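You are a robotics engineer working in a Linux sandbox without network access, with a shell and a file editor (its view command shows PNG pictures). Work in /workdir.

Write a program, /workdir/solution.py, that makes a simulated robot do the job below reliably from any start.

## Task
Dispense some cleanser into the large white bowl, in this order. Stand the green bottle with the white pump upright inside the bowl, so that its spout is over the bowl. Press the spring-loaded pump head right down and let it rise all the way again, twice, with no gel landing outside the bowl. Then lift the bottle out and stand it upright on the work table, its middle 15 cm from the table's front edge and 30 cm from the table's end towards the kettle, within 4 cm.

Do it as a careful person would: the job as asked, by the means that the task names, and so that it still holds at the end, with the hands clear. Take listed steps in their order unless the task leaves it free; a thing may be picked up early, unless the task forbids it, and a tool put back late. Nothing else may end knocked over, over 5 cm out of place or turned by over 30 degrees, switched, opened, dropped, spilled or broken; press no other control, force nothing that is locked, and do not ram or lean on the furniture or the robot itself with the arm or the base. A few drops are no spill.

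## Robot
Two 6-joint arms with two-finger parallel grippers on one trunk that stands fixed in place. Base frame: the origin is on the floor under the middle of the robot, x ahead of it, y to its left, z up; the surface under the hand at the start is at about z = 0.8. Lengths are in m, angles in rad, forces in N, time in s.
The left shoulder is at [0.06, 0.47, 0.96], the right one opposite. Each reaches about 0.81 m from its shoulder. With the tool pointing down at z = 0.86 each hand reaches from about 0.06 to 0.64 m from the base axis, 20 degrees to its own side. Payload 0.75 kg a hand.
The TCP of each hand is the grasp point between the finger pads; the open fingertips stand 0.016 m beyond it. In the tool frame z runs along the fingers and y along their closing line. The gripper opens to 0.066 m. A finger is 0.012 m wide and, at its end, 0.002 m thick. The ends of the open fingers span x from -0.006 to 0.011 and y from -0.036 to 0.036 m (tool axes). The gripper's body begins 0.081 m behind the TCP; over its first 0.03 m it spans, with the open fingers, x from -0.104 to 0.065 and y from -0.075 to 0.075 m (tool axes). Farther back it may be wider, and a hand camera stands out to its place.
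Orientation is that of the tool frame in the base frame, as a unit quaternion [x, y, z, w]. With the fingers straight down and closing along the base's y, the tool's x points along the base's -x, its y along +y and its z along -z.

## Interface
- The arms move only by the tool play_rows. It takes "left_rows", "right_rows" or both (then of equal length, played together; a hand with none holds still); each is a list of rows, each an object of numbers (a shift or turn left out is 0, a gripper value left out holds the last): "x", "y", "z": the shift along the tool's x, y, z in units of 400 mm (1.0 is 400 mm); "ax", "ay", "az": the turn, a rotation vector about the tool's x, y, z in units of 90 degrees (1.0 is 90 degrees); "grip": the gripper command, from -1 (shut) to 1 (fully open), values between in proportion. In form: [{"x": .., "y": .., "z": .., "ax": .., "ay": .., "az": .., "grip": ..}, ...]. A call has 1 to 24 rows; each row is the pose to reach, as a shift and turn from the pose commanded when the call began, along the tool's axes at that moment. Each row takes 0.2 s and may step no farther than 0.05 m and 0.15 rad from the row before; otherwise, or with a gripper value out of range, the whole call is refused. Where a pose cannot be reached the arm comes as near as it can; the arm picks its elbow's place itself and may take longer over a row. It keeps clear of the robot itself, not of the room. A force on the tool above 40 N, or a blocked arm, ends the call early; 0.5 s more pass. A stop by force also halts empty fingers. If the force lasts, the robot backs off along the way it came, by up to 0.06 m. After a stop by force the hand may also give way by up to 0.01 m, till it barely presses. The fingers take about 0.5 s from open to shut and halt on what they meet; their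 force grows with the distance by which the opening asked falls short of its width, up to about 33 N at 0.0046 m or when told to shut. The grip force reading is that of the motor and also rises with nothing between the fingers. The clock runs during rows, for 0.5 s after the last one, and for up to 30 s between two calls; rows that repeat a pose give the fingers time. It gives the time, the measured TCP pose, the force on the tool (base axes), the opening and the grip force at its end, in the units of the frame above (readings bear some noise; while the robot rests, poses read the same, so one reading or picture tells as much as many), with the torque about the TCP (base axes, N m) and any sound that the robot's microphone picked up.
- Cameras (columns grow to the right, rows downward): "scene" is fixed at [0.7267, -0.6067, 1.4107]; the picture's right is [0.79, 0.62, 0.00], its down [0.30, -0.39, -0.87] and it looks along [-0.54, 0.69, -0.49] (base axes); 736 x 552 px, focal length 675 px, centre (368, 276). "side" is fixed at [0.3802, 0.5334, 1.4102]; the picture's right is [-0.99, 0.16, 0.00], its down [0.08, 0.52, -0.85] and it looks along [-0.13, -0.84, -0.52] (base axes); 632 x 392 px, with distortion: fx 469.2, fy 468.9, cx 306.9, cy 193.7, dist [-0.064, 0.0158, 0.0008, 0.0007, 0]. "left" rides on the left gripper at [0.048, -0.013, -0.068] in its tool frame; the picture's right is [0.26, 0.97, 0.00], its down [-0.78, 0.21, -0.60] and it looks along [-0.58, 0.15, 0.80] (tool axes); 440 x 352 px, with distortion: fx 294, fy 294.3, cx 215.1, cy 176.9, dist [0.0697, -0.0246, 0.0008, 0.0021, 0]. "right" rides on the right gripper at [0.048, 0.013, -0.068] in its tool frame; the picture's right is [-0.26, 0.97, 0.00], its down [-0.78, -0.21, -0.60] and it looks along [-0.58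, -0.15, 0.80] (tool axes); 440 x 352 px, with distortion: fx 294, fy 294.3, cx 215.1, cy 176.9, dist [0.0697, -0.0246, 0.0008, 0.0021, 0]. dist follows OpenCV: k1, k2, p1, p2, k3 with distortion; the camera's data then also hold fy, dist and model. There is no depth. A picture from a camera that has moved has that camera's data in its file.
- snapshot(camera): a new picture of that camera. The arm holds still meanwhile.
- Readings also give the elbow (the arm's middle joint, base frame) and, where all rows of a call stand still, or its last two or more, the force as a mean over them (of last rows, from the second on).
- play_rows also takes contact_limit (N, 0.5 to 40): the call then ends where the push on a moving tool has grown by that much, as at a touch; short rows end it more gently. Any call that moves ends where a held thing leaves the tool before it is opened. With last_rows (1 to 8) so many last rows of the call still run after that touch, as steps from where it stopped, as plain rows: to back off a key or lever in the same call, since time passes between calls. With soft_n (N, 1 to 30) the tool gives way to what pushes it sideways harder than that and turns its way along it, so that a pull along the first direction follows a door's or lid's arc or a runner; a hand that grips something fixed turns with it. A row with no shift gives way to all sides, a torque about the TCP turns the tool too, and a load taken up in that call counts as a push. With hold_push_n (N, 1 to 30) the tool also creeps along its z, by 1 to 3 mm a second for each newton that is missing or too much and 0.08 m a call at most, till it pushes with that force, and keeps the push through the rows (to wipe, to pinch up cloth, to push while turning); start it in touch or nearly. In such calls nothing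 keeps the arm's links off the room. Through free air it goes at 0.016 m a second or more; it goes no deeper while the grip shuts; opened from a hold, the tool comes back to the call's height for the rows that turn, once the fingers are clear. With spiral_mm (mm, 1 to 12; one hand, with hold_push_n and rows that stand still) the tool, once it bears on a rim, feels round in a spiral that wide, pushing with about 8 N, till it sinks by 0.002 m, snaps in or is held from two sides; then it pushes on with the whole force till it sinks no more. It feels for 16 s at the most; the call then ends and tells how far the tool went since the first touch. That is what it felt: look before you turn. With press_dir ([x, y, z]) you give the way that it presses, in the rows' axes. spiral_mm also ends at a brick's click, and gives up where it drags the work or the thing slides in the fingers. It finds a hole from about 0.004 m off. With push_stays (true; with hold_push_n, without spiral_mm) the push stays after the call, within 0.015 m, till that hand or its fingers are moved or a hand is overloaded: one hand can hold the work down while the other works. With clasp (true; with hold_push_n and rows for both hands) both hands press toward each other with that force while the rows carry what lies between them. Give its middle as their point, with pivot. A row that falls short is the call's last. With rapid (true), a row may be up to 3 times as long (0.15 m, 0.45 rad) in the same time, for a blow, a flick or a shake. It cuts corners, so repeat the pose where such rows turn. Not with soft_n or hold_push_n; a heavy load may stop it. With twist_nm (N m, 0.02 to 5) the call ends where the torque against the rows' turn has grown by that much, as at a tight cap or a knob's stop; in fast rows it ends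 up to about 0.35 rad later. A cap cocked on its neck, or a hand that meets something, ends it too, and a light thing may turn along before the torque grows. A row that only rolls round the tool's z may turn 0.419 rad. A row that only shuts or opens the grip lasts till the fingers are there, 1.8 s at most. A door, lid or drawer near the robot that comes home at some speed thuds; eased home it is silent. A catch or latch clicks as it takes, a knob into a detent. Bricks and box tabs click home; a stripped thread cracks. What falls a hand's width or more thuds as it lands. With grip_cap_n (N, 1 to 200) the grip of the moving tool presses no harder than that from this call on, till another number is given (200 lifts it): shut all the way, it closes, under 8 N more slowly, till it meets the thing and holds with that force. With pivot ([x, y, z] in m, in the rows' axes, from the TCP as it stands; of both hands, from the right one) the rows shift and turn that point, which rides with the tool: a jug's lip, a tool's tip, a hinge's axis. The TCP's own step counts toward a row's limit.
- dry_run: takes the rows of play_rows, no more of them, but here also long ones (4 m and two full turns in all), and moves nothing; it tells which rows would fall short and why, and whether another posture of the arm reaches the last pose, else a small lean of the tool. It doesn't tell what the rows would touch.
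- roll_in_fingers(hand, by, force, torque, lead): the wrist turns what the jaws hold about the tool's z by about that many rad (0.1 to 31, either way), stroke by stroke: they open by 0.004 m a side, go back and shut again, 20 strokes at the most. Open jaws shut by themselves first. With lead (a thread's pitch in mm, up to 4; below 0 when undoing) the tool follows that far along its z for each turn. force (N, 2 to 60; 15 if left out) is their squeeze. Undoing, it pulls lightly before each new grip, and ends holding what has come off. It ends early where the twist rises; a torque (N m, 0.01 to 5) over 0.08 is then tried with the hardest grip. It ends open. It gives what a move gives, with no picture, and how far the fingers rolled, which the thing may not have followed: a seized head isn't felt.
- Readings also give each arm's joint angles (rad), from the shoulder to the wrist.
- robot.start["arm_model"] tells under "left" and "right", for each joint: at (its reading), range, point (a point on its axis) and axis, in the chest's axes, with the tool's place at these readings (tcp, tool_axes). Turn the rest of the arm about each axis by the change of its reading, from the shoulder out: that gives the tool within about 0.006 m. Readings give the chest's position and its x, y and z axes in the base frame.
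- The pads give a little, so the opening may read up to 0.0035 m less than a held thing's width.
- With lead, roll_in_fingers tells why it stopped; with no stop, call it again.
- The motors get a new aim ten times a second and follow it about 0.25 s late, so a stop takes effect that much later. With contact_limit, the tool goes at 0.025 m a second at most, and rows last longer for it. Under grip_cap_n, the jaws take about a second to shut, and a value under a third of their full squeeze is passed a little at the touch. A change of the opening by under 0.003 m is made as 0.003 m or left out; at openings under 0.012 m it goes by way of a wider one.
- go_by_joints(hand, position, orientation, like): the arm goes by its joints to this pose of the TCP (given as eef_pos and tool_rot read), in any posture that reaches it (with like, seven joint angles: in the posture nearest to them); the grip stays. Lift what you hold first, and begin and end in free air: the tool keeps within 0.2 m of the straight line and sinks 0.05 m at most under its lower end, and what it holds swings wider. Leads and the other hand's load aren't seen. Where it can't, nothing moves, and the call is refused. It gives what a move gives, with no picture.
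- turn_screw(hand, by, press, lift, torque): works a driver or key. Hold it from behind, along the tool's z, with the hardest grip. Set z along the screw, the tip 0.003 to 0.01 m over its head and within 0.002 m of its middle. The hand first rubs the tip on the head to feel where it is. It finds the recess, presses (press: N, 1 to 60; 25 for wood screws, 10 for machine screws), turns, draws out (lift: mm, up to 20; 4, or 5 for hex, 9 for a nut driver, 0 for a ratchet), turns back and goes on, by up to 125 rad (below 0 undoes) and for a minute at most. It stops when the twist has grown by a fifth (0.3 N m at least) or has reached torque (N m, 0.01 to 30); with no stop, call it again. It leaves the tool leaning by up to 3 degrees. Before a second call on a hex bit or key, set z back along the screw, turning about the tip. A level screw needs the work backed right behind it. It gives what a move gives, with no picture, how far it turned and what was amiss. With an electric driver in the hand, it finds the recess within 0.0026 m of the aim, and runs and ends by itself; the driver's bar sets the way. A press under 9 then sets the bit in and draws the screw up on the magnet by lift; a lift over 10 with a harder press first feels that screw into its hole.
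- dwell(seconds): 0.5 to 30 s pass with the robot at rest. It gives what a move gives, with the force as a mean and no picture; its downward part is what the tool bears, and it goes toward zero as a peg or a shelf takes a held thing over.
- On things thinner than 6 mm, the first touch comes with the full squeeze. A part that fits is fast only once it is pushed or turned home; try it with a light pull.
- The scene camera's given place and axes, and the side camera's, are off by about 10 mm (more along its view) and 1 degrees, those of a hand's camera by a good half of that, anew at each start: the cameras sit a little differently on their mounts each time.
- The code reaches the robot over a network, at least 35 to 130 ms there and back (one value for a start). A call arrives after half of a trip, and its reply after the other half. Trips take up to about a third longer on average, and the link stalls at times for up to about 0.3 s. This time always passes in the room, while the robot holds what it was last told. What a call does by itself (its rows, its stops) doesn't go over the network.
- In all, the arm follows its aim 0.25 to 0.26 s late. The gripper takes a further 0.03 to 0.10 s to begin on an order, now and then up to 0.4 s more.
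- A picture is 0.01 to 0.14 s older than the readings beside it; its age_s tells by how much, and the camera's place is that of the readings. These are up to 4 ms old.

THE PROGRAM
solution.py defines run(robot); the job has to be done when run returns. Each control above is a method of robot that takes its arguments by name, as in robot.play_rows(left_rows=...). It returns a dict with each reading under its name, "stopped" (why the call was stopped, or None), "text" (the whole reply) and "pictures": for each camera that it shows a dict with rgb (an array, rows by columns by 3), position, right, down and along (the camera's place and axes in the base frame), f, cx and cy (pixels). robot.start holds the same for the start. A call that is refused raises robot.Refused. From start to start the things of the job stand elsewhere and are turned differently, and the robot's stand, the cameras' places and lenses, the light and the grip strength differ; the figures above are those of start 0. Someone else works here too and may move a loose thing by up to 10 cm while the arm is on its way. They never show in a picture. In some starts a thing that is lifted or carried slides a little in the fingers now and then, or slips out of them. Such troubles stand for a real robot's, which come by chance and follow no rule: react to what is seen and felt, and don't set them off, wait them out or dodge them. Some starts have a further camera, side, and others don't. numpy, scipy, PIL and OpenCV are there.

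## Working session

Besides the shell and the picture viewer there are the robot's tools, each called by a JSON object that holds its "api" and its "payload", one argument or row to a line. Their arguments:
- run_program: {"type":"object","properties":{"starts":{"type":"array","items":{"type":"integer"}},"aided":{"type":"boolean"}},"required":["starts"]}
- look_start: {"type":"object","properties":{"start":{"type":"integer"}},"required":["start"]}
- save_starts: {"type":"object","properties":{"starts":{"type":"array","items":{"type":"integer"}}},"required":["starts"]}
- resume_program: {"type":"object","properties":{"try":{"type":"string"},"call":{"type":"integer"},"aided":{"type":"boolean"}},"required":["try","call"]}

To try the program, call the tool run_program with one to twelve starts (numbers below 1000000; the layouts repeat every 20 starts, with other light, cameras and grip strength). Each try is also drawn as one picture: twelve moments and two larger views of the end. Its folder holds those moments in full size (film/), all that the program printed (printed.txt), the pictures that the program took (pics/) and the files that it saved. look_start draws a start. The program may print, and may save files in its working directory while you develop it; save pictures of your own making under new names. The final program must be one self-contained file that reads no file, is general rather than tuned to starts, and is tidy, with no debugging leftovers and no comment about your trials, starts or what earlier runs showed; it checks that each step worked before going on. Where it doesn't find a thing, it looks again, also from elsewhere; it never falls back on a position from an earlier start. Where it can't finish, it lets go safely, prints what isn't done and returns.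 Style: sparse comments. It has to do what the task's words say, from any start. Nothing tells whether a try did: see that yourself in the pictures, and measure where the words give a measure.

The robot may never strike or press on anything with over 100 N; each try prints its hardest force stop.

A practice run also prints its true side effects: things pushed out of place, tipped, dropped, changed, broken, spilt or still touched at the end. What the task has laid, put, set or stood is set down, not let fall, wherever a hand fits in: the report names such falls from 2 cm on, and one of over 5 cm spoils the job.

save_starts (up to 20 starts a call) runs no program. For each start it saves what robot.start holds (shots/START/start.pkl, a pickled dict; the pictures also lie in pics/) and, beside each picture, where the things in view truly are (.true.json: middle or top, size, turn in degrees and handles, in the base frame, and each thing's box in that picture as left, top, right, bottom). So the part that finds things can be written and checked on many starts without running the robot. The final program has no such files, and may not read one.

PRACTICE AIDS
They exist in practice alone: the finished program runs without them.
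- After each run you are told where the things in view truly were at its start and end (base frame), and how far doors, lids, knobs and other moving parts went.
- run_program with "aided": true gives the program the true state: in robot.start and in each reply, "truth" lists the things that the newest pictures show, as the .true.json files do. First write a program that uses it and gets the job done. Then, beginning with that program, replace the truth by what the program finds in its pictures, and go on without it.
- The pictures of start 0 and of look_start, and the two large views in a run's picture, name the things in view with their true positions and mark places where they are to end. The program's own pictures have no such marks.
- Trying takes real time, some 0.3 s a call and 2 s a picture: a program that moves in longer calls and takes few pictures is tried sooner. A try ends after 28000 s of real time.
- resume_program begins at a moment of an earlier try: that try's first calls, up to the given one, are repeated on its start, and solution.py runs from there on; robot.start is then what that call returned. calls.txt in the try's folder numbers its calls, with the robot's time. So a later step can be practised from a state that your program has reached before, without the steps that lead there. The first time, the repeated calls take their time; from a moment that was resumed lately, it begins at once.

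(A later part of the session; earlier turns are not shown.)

View /workdir/v/scene_0.jpg

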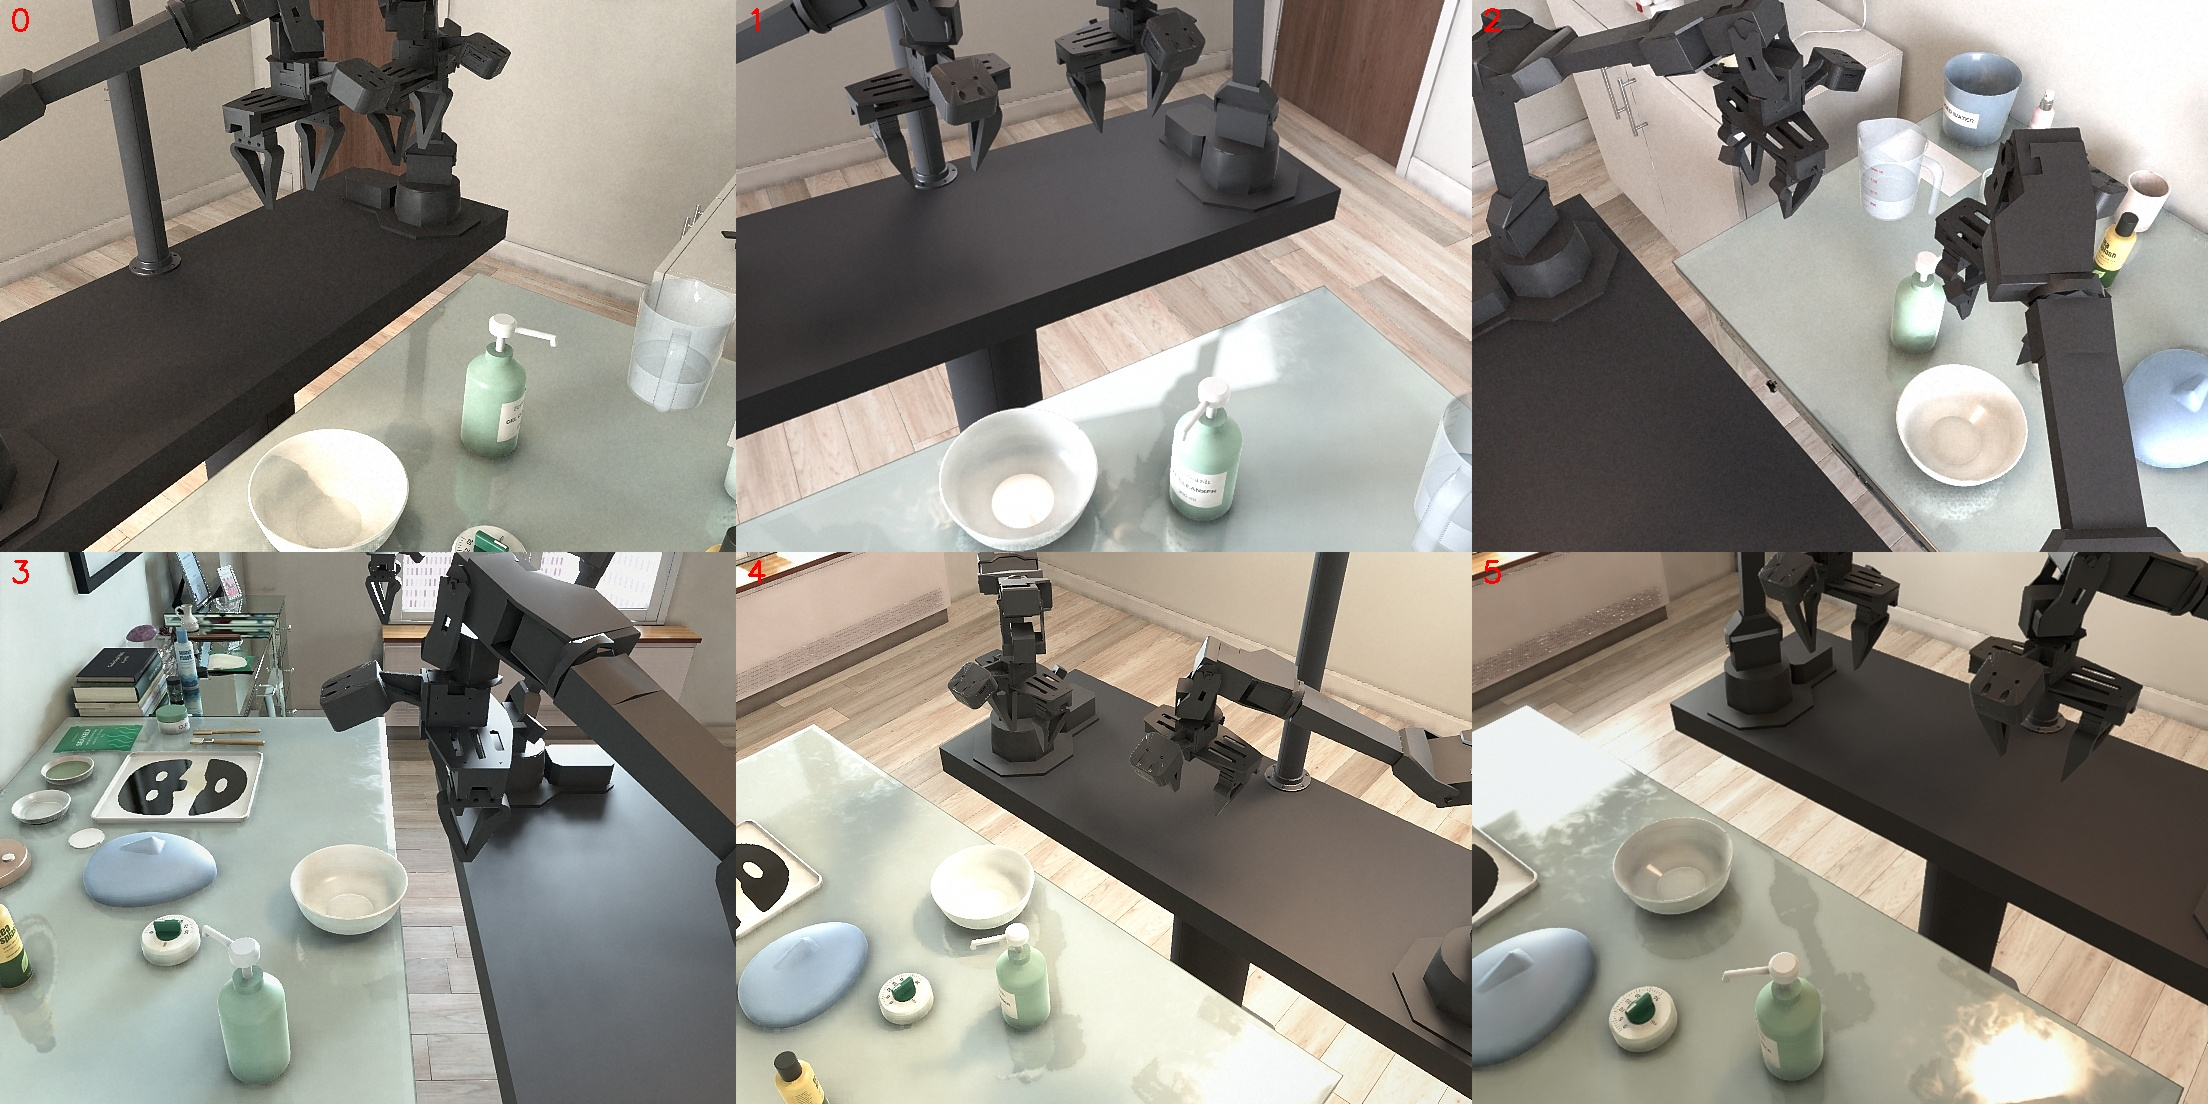

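View /workdir/v/scene_6.jpg

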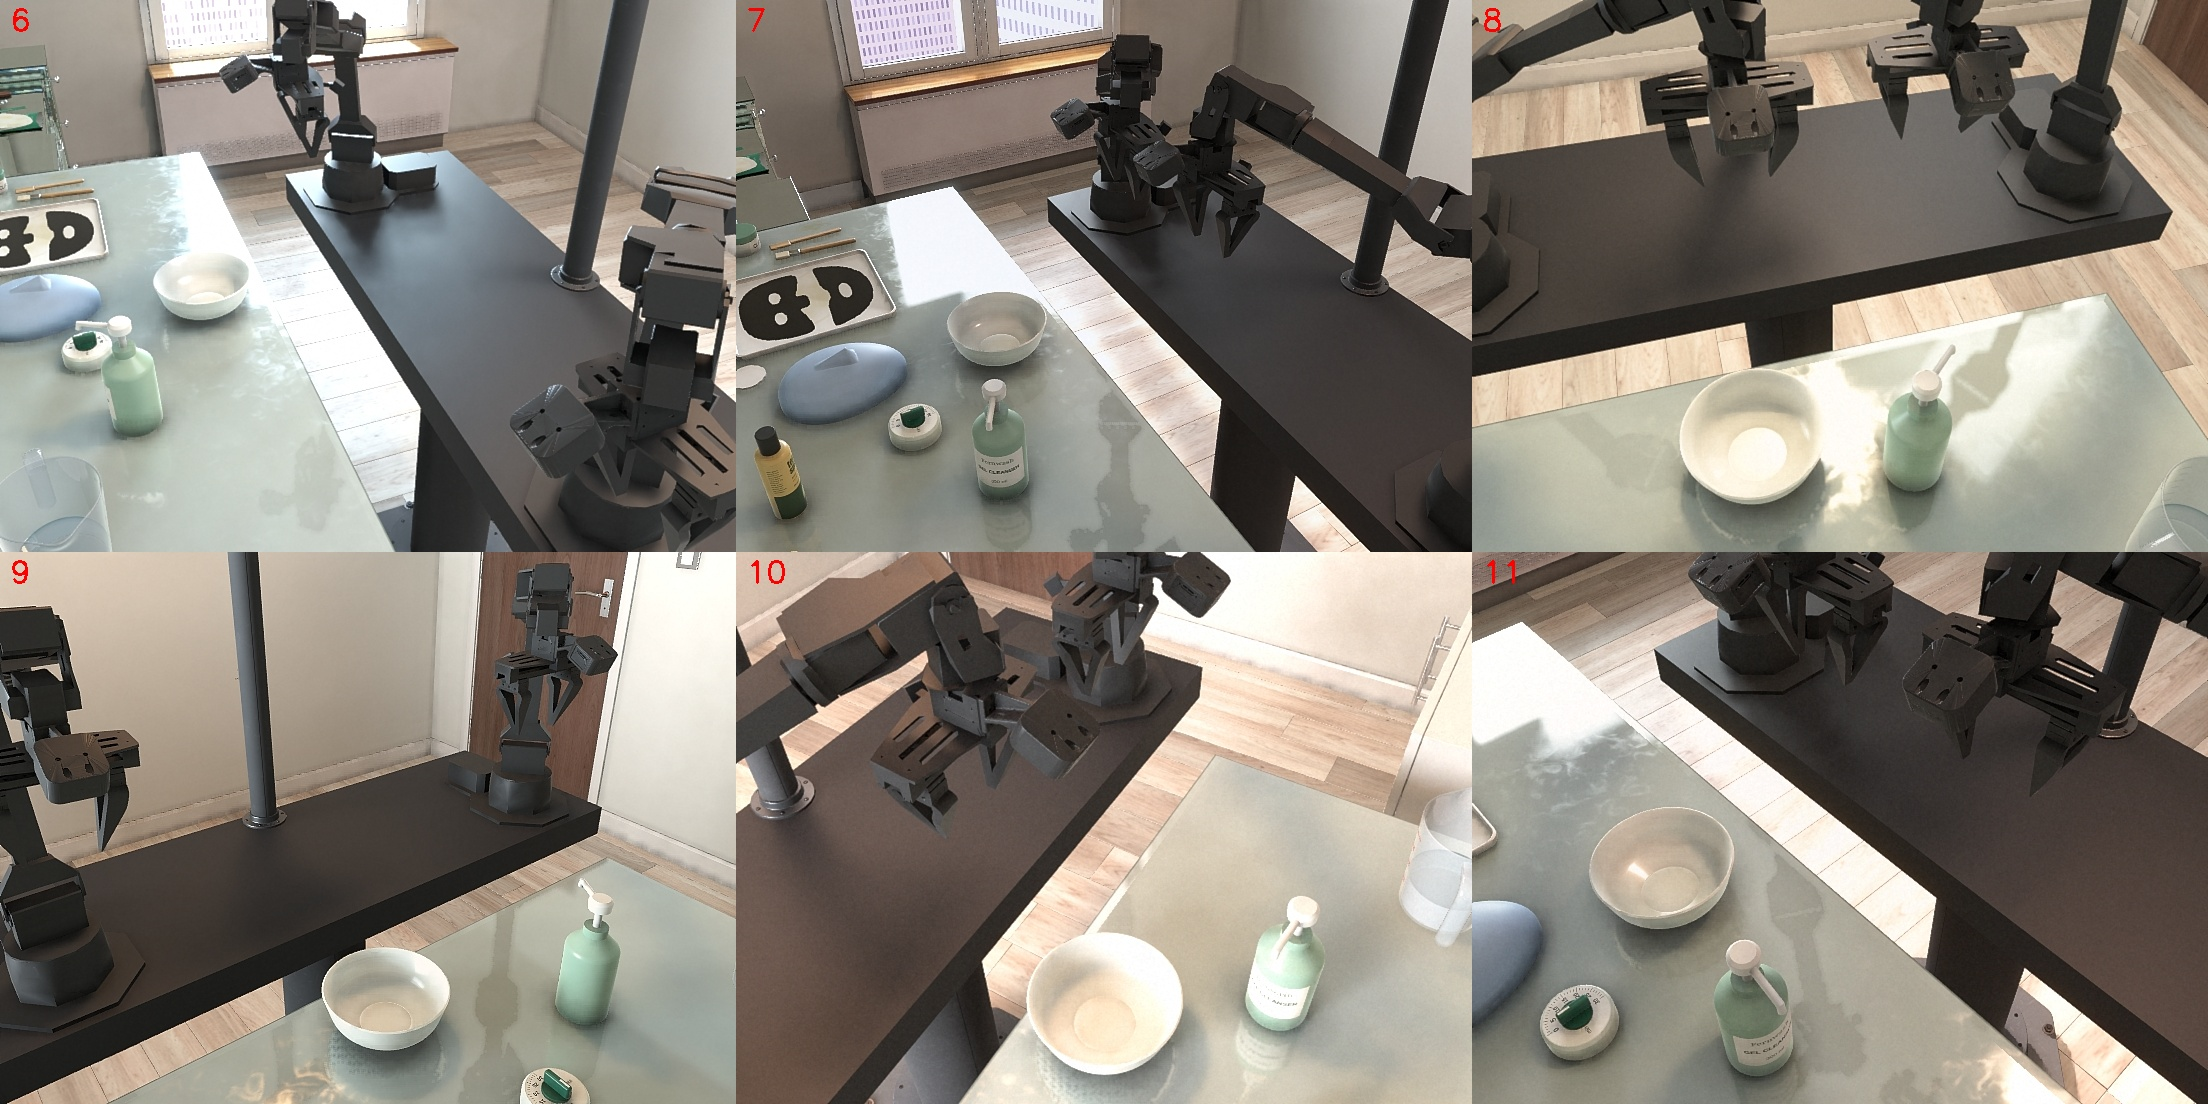

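```bash
cd /workdir; cat > util.py <<'E'
import json,pickle,glob,numpy as np,cv2
def load(i):
    s=pickle.load(open(f'shots/{i}/start.pkl','rb'))
    T={}
    for f in glob.glob(f'shots/{i}/pics/*.true.json'):
        for t in json.load(open(f))['things']: T[t['name']]=t
    return s,T
def proj(c,P):
    P=np.atleast_2d(P)-np.array(c['position'])
    z=P@np.array(c['along']); x=P@np.array(c['right'])/z; y=P@np.array(c['down'])/z
    if c.get('dist') is not None:
        k1,k2,p1,p2,k3=c['dist']; r2=x*x+y*y; g=1+k1*r2+k2*r2**2+k3*r2**3
        x,y=x*g+2*p1*x*y+p2*(r2+2*x*x), y*g+p1*(r2+2*y*y)+2*p2*x*y
    return np.stack([c['cx']+c['f']*x,c['cy']+c.get('fy',c['f'])*y],-1)
E
cat > t_crop.py <<'E'
from util import *
ims=[]
for i in (0,3,5,6,9,11,17,19):
    s,T=load(i); c=s['pictures']['scene']
    u,v=proj(c,np.array(T['cleanser bottle']['centre'])+[0,0,.03])[0]
    im=cv2.getRectSubPix(c['rgb'][:,:,::-1].copy(),(130,180),(u,v))
    ims.append(cv2.resize(im,None,fx=4,fy=4,interpolation=cv2.INTER_CUBIC))
cv2.imwrite('v/crop.jpg',np.vstack([np.hstack(ims[:4]),np.hstack(ims[4:])]))
E
python3 t_crop.py
```

```text
(no output)
```

View /workdir/v/crop.jpg

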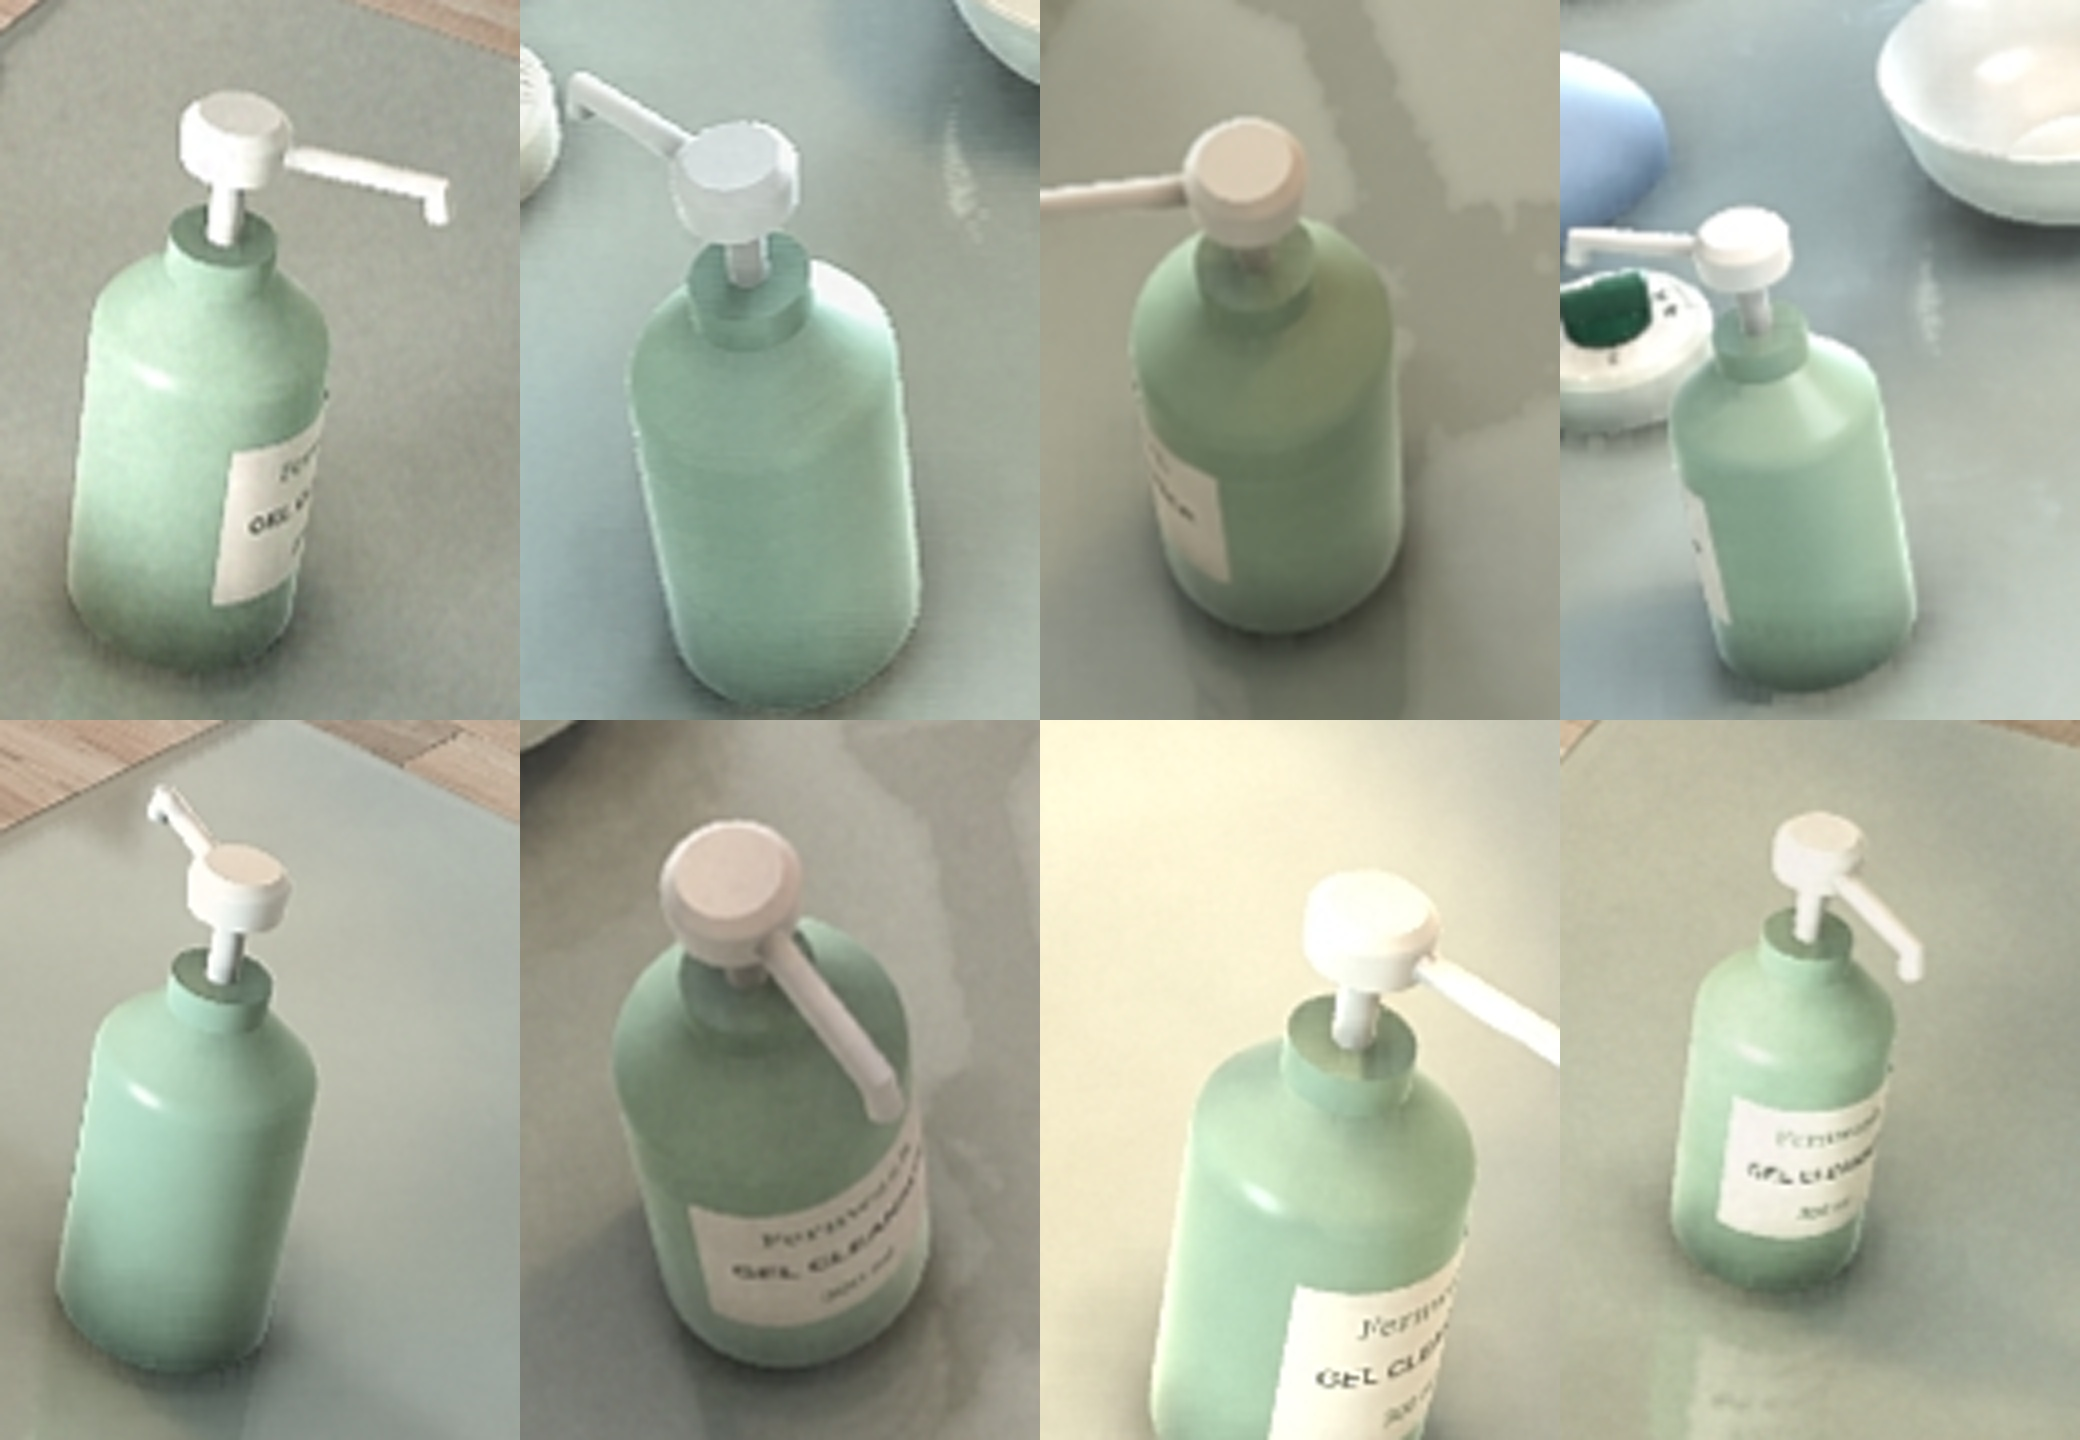

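View /workdir/v/scene_12.jpg

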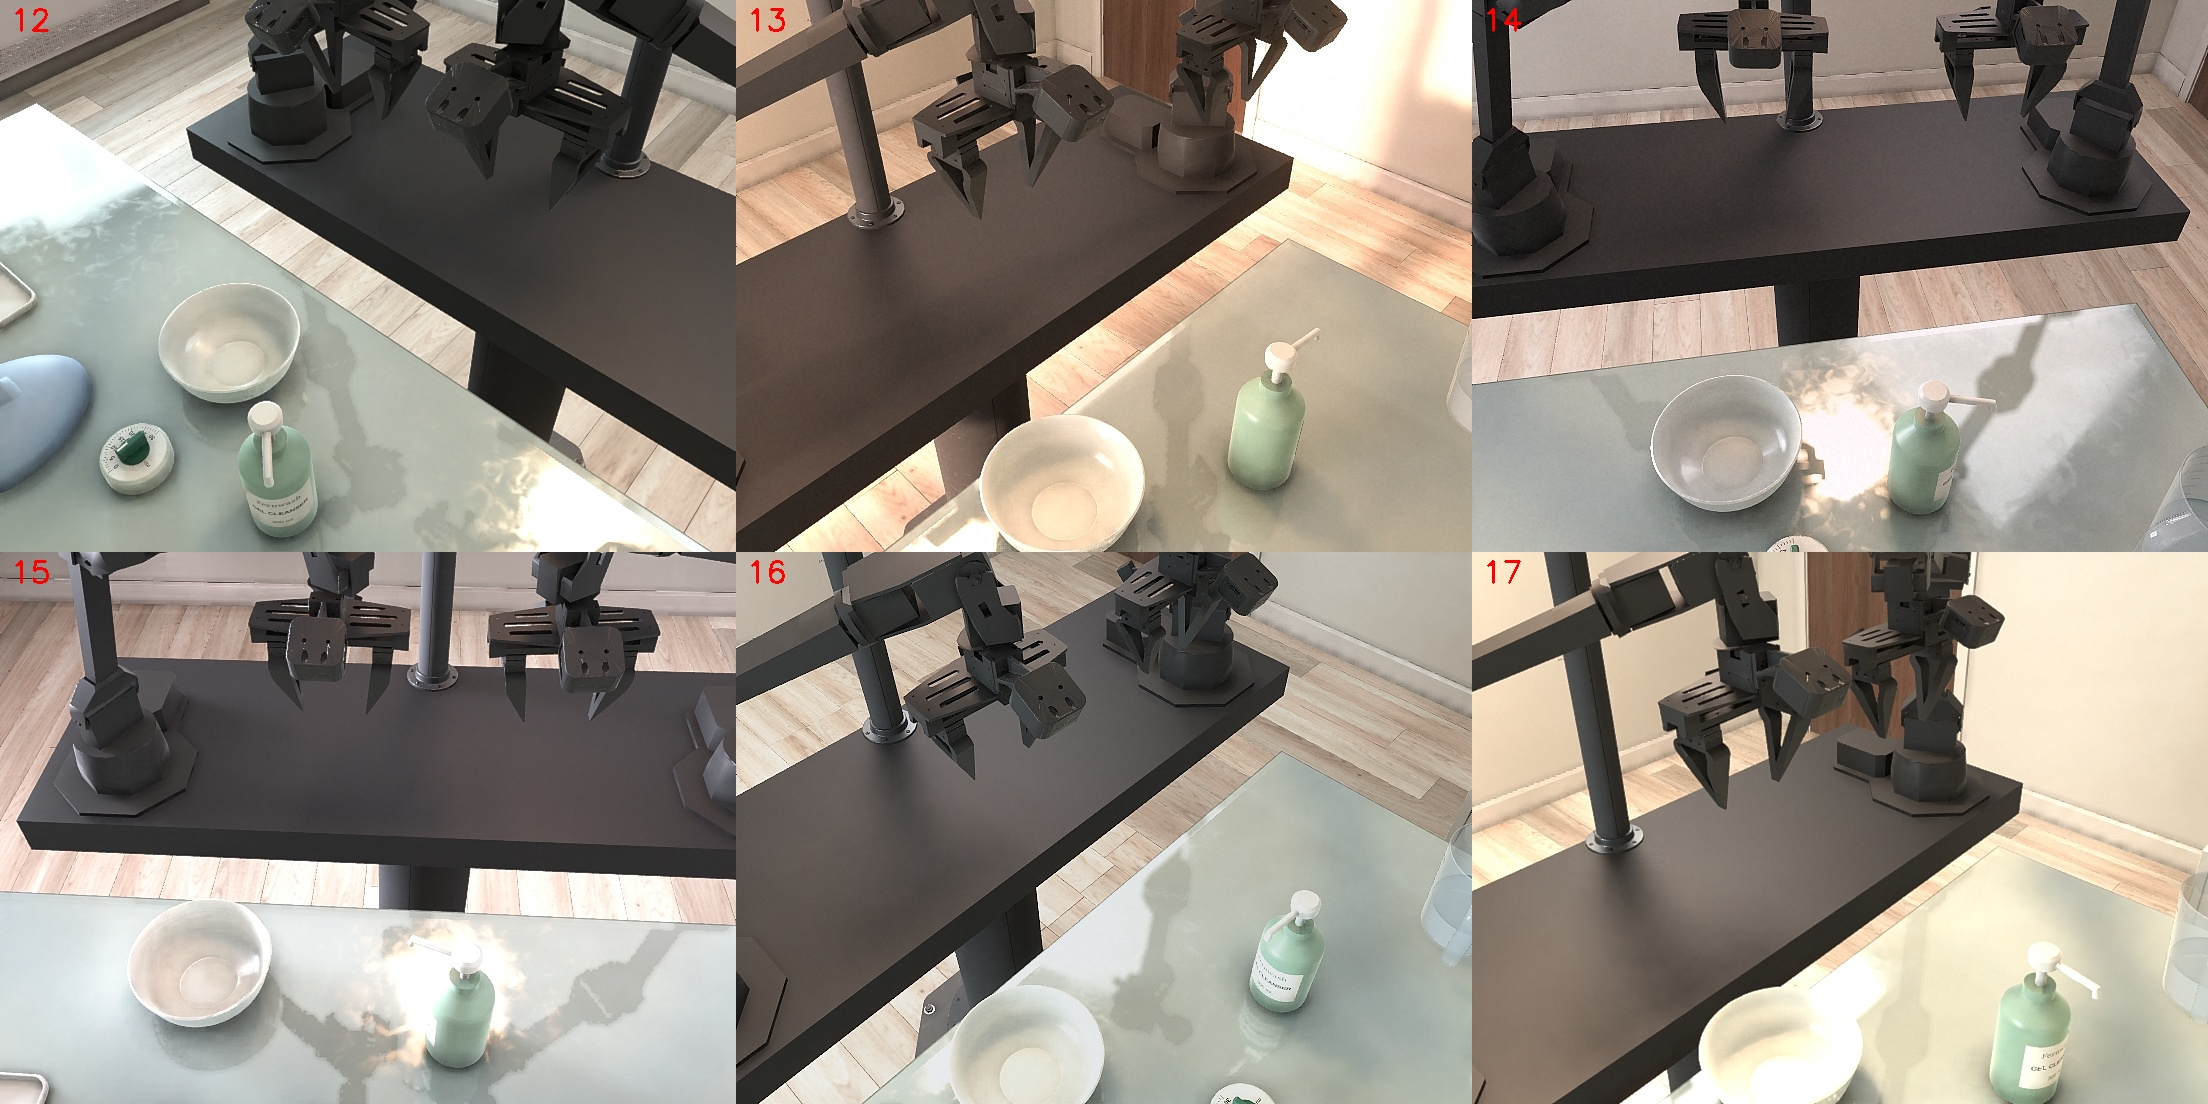

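```bash
cd /workdir; cat > t_mont2.py <<'E'
from util import *
for cam in ('left','right'):
    ims=[]
    for i in range(20):
        s,T=load(i); c=s['pictures'][cam]
        im=c['rgb'][:,:,::-1].copy()
        t=T['work table']; x0=t['top'][0]-.37; y1=t['top'][1]+.649
        pts=[np.array(T['cleanser pump']['handles'][0]), np.array(T['splash bowl']['centre'])+[0,0,.033],[x0,y1,.8]]+[[x0,y,.8] for y in np.arange(y1,-.5,-.05)]+[[x,y1,.8] for x in np.arange(x0,.7,.05)]
        for p in pts:
            u,v=proj(c,p)[0]
            if abs(u)<2000 and abs(v)<2000: cv2.circle(im,(int(u),int(v)),2,(0,0,255),-1)
        cv2.putText(im,str(i),(10,30),0,1,(0,0,255),2)
        ims.append(im)
        if cam=='left': print(i,c['f'],c['fy'],c['cx'],c['cy'],c['dist'],im.shape)
    cv2.imwrite(f'v/{cam}.jpg',np.vstack([np.hstack(ims[j:j+5]) for j in range(0,20,5)]))
E
python3 t_mont2.py | head -4
```

```text
0 294.0 294.3 215.1 176.9 [ 0.0697 -0.0246  0.0008  0.0021  0.    ] (352, 440, 3)
1 294.0 294.3 215.1 176.9 [ 0.0697 -0.0246  0.0008  0.0021  0.    ] (352, 440, 3)
2 294.0 294.3 215.1 176.9 [ 0.0697 -0.0246  0.0008  0.0021  0.    ] (352, 440, 3)
3 294.0 294.3 215.1 176.9 [ 0.0697 -0.0246  0.0008  0.0021  0.    ] (352, 440, 3)
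```

View /workdir/v/left.jpg

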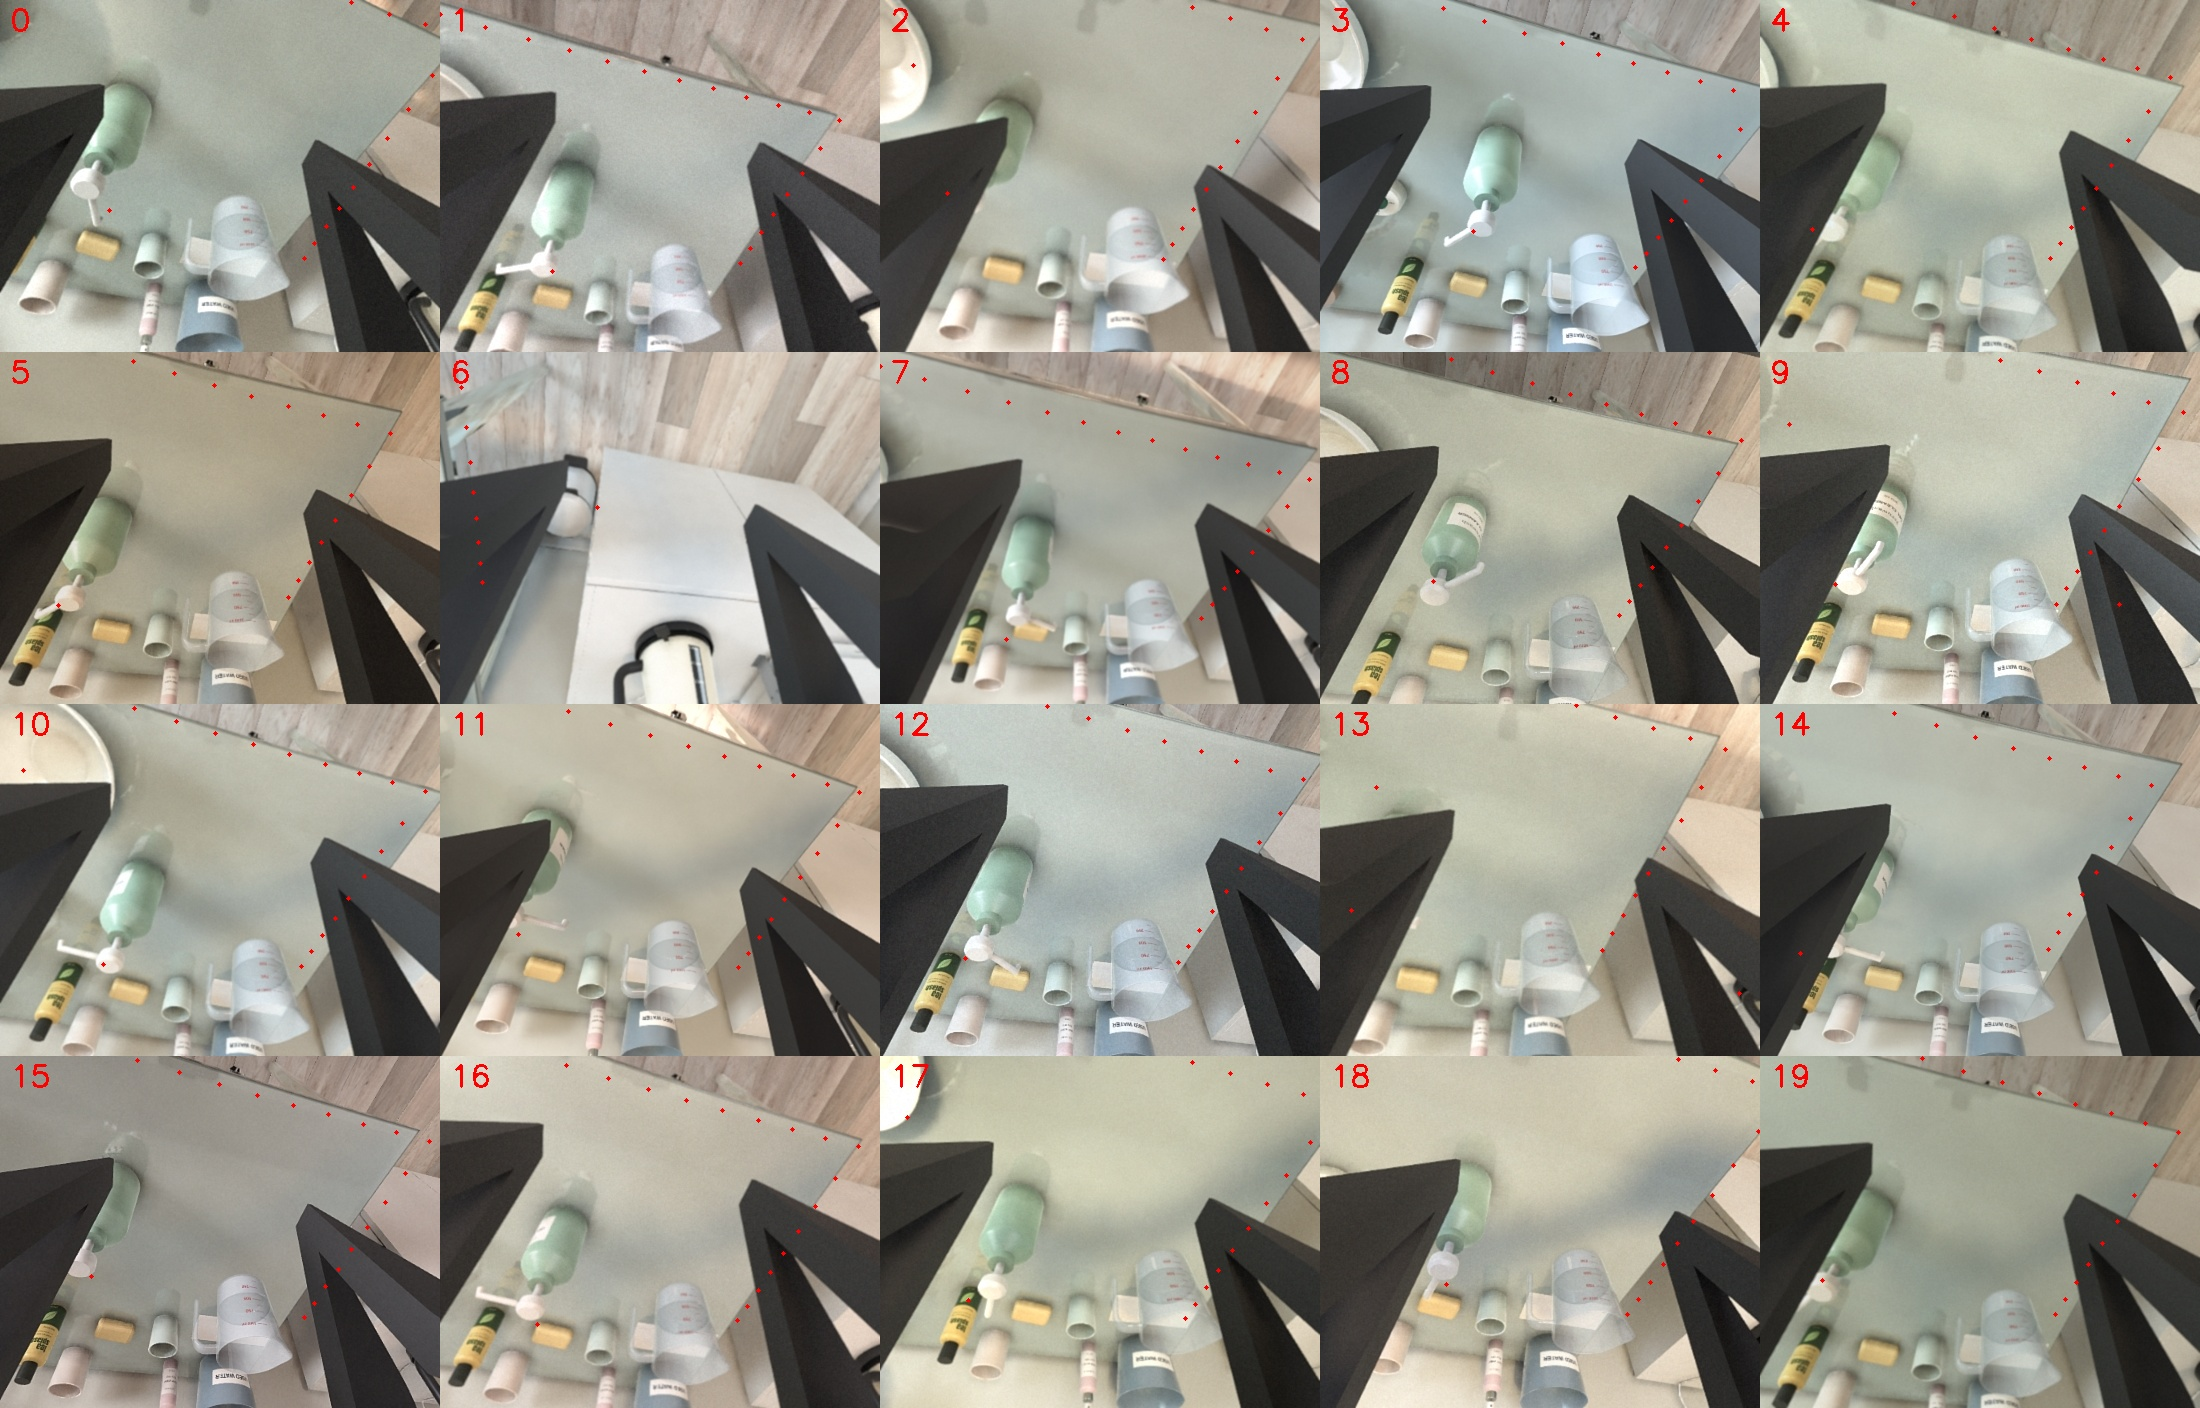

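```bash
cd /workdir; cat > base_exp.py <<'E'
import numpy as np, pickle, cv2
from scipy.spatial.transform import Rotation as Rot
np.set_printoptions(precision=4, suppress=True, linewidth=200)
SH={'left':np.array([.06,.47,.96]),'right':np.array([.06,-.47,.96])}
def frame(az,p):
    z=np.array([np.cos(p)*np.cos(az),np.cos(p)*np.sin(az),-np.sin(p)]); y=np.array([-np.sin(az),np.cos(az),0])
    return np.stack([np.cross(y,z),y,z],1)
def radial(h,P): return np.arctan2(P[1]-SH[h][1],P[0]-SH[h][0])
class Bot:
    def __init__(s,robot):
        s.r=robot; s.last=robot.start; s.log=[]; s.keep('start',robot.start)
    def keep(s,tag,r):
        s.last=r
        d={k:v for k,v in r.items()}
        d['tag']=tag
        s.log.append(d)
        return r
    def save(s): pickle.dump(s.log,open('log.pkl','wb'))
    def pose(s,h): return np.array(s.last[h+'_eef_pos']),Rot.from_quat(s.last[h+'_tool_rot']).as_matrix()
    def rel(s,h,dp,dr,n=None,grip=None,hold=0,step=.04,tag='move',**kw):
        p,R=s.pose(h); dp=R.T@np.array(dp,float); dr=R.T@np.array(dr,float)
        n=n or int(max(1,np.ceil(np.linalg.norm(dp)/step),np.ceil(np.linalg.norm(dr)/.13)))
        rows=[]
        for k in list(range(1,n+1))+[n]*hold:
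            a=k/n; row=dict(zip(('x','y','z','ax','ay','az'),map(float,np.r_[dp*a/.4,dr*a/(np.pi/2)])))
            if grip is not None: row['grip']=grip
            rows.append(row)
        return s.keep(tag,s.r.play_rows(**{h+'_rows':rows},**kw))
    def go(s,h,P,R,it=2,grip=None,**kw):
        for k in range(it):
            p,R0=s.pose(h)
            r=s.rel(h,np.array(P)-p,Rot.from_matrix(R@R0.T).as_rotvec(),grip=grip,**kw)
            s.show(h,P,R)
    def show(s,h,P=None,R=None):
        p,R0=s.pose(h); r=s.last
        print(f"{r['clock']:6.1f} {h} p",p,'err',(p-P)*1000 if P is not None else '',np.degrees(Rot.from_matrix(R0@R.T).as_rotvec()).round(1) if R is not None else '','F',r[h+'_contact_force'],'op',r[h+'_opening'],r[h+'_grip_force'],r['stopped'])
    def snap(s,c,tag='snap'):
        return s.keep(tag,s.r.snapshot(camera=c))
def things(r):
    t=r['truth']; t=t['things'] if isinstance(t,dict) else t
    return {x['name']:x for x in t}
E
cat > e1.py <<'E'
def run(robot):
    b=Bot(robot); T=things(robot.start)
    B=np.array(T['cleanser bottle']['centre']); W=np.array(T['splash bowl']['centre'])
    h='right'; d=np.radians
    b.go('left',[.25,.33,1.15],frame(d(-35),d(90)))
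    print(b.last['text']); print(list(b.last), list(b.last['pictures']))
    b.snap('left')
    az=radial(h,B); u=np.array([np.cos(az),np.sin(az),0])
    N=np.array([B[0],B[1],.936])
    for back,up,p in ((.3,.2,80),(.2,.12,65),(.16,.06,50),(.12,.03,35),(.06,.01,35),(.06,0.01,20)):
        b.go(h,N-back*u+[0,0,up],frame(az,d(p)))
        b.snap(h); print(b.last['truth'] if back==.3 else '')
    b.snap('scene'); b.snap('left')
    b.go(h,N,frame(az,d(20)))
    b.snap(h); b.snap('scene'); b.snap('left'); b.snap('side')
    b.save()
E
cat base_exp.py e1.py > solution.py
```

```text
(no output)
```

{"api": "run_program", "payload": {
  "starts": [0],
  "aided": true
}}

```text
start 0: the program crashed; ended at 3 s after 3 calls; force stops 0; side effects: none; picture: runs/002_start0/film.png
truly, at the start (base frame, m): cleanser bottle middle [0.46, 0.009, 0.871], turned 15.0 degrees; splash bowl middle [0.388, -0.221, 0.833], turned -65.0 degrees; cleanser pump middle [0.468, 0.011, 0.975], slid to -0.0 (shut 0.0, open 0.013); work table top [0.608, -0.269, 0.8], turned 180.0 degrees; timer dial middle [0.555, -0.165, 0.837], turned to 0.0 degrees (shut 0.0, open 180.0); wind-up timer middle [0.555, -0.165, 0.814], turned -90.0 degrees
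truly, at the end (base frame, m): cleanser bottle middle [0.46, 0.009, 0.871], turned 15.0 degrees; splash bowl middle [0.388, -0.221, 0.833], turned -65.0 degrees; cleanser pump middle [0.468, 0.011, 0.975], slid to -0.0 (shut 0.0, open 0.013); work table top [0.608, -0.269, 0.8], turned 180.0 degrees; timer dial middle [0.555, -0.165, 0.837], turned to 0.0 degrees (shut 0.0, open 180.0); wind-up timer middle [0.555, -0.165, 0.814], turned -90.0 degrees
truly, parts that move: cleanser pump slides from 0 (shut) to 13 (open) mm: -0 at the start, -0 to -0 on the way, -0 at the end; timer dial turns from 0 (shut) to 180 (open) degrees: 0 at the start, 0 to 0 on the way, 0 at the end
   2.0 left p [0.2524 0.3288 1.1493] err [ 2.4 -1.2 -0.7] [-0.5  0.   0.4] F [8.6, -7.4, 6.9] op 0.0661 0.0 None
   2.9 left p [0.2496 0.3317 1.1492] err [-0.4  1.7 -0.8] [-0.2  0.2 -0.2] F [8.7, -4.8, 5.4] op 0.0661 0.0 None
clock: 2.9
left_eef_pos: [0.2496, 0.3317, 1.1492]
left_tool_rot: [0.302, 0.953, -0.002, -0.001]
left_contact_force: [8.7, -4.8, 5.4]
left_moment: [-0.31, -0.22, 0.01]
left_opening: 0.0661
left_grip_force: 0.0
left_joint angles: [0.627, -0.367, 0.0, 1.641, 0.005, 1.869, 0.012]
left_elbow: [0.018, 0.5, 1.2611]
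right_eef_pos: [0.2616, -0.1252, 1.1423]
right_tool_rot: [0.0, 1.0, -0.004, -0.002]
right_contact_force: [1.3, 4.1, 3.9]
right_moment: [-0.13, -0.01, -0.07]
right_opening: 0.0661
right_grip_force: 0.0
right_joint angles: [1.042, 0.202, 0.0, 1.03, 0.0, 1.92, 1.042]
right_elbow: [0.1201, -0.3682, 1.2419]
left joints allow a turn about the tool's z of: [2.967, -2.967]
chest position: [0.0001, -0.0, 0.96]
chest axes: [[1.0, 0.0, 0.0], [0.0, 1.0, 0.0], [0.0, 0.0, 1.0]]
['stopped', 'text', 'clock', 'left_eef_pos', 'left_tool_rot', 'left_contact_force', 'left_moment', 'left_opening', 'left_grip_force', 'left_joint angles', 'left_elbow', 'right_eef_pos', 'right_tool_rot', 'right_contact_force', 'right_moment', 'right_opening', 'right_grip_force', 'right_joint angles', 'right_elbow', "left joints allow a turn about the tool's z of", 'chest position', 'chest axes', 'truth', 'pictures'] []
Traceback (most recent call last):
  File "solution.py", line 52, in run
    b.go(h,N-back*u+[0,0,up],frame(az,d(p)))
    ~~~~^^^^^^^^^^^^^^^^^^^^^^^^^^^^^^^^^^^^
  File "solution.py", line 31, in go
    p,R0=s.pose(h)
         ~~~~~~^^^
  File "solution.py", line 19, in pose
    def pose(s,h): return np.array(s.last[h+'_eef_pos']),Rot.from_quat(s.last[h+'_tool_rot']).as_matrix()
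                                   ~~~~~~^^^^^^^^^^^^^^
KeyError: 'right_eef_pos'
```

```bash
cd /workdir; python3 - <<'E'
s=open('base_exp.py').read()
s=s.replace("""        s.last=r
        d={k:v for k,v in r.items()}
""","""        s.last={**s.last,**r}
        d=dict(s.last); d['own']=list(r)
""")
open('base_exp.py','w').write(s)
E
cat base_exp.py e1.py > solution.py; ls runs/002_start0 runs/002_start0/*
```

```text
runs/002_start0/calls.txt
runs/002_start0/film.png
runs/002_start0/printed.txt
runs/002_start0/solution.py

runs/002_start0:
calls.txt
film
film.png
pics
printed.txt
solution.py

runs/002_start0/film:
00_0s.png
01_0s.png
02_0s.png
03_0s.png
04_0s.png
05_0s.png
06_3s.png
07_3s.png
08_3s.png
09_3s.png
10_3s.png
11_3s.png

runs/002_start0/pics:
000_left.json
000_left.png
000_right.json
000_right.png
000_scene.json
000_scene.png
000_side.json
000_side.png
003_left.json
003_left.png
```

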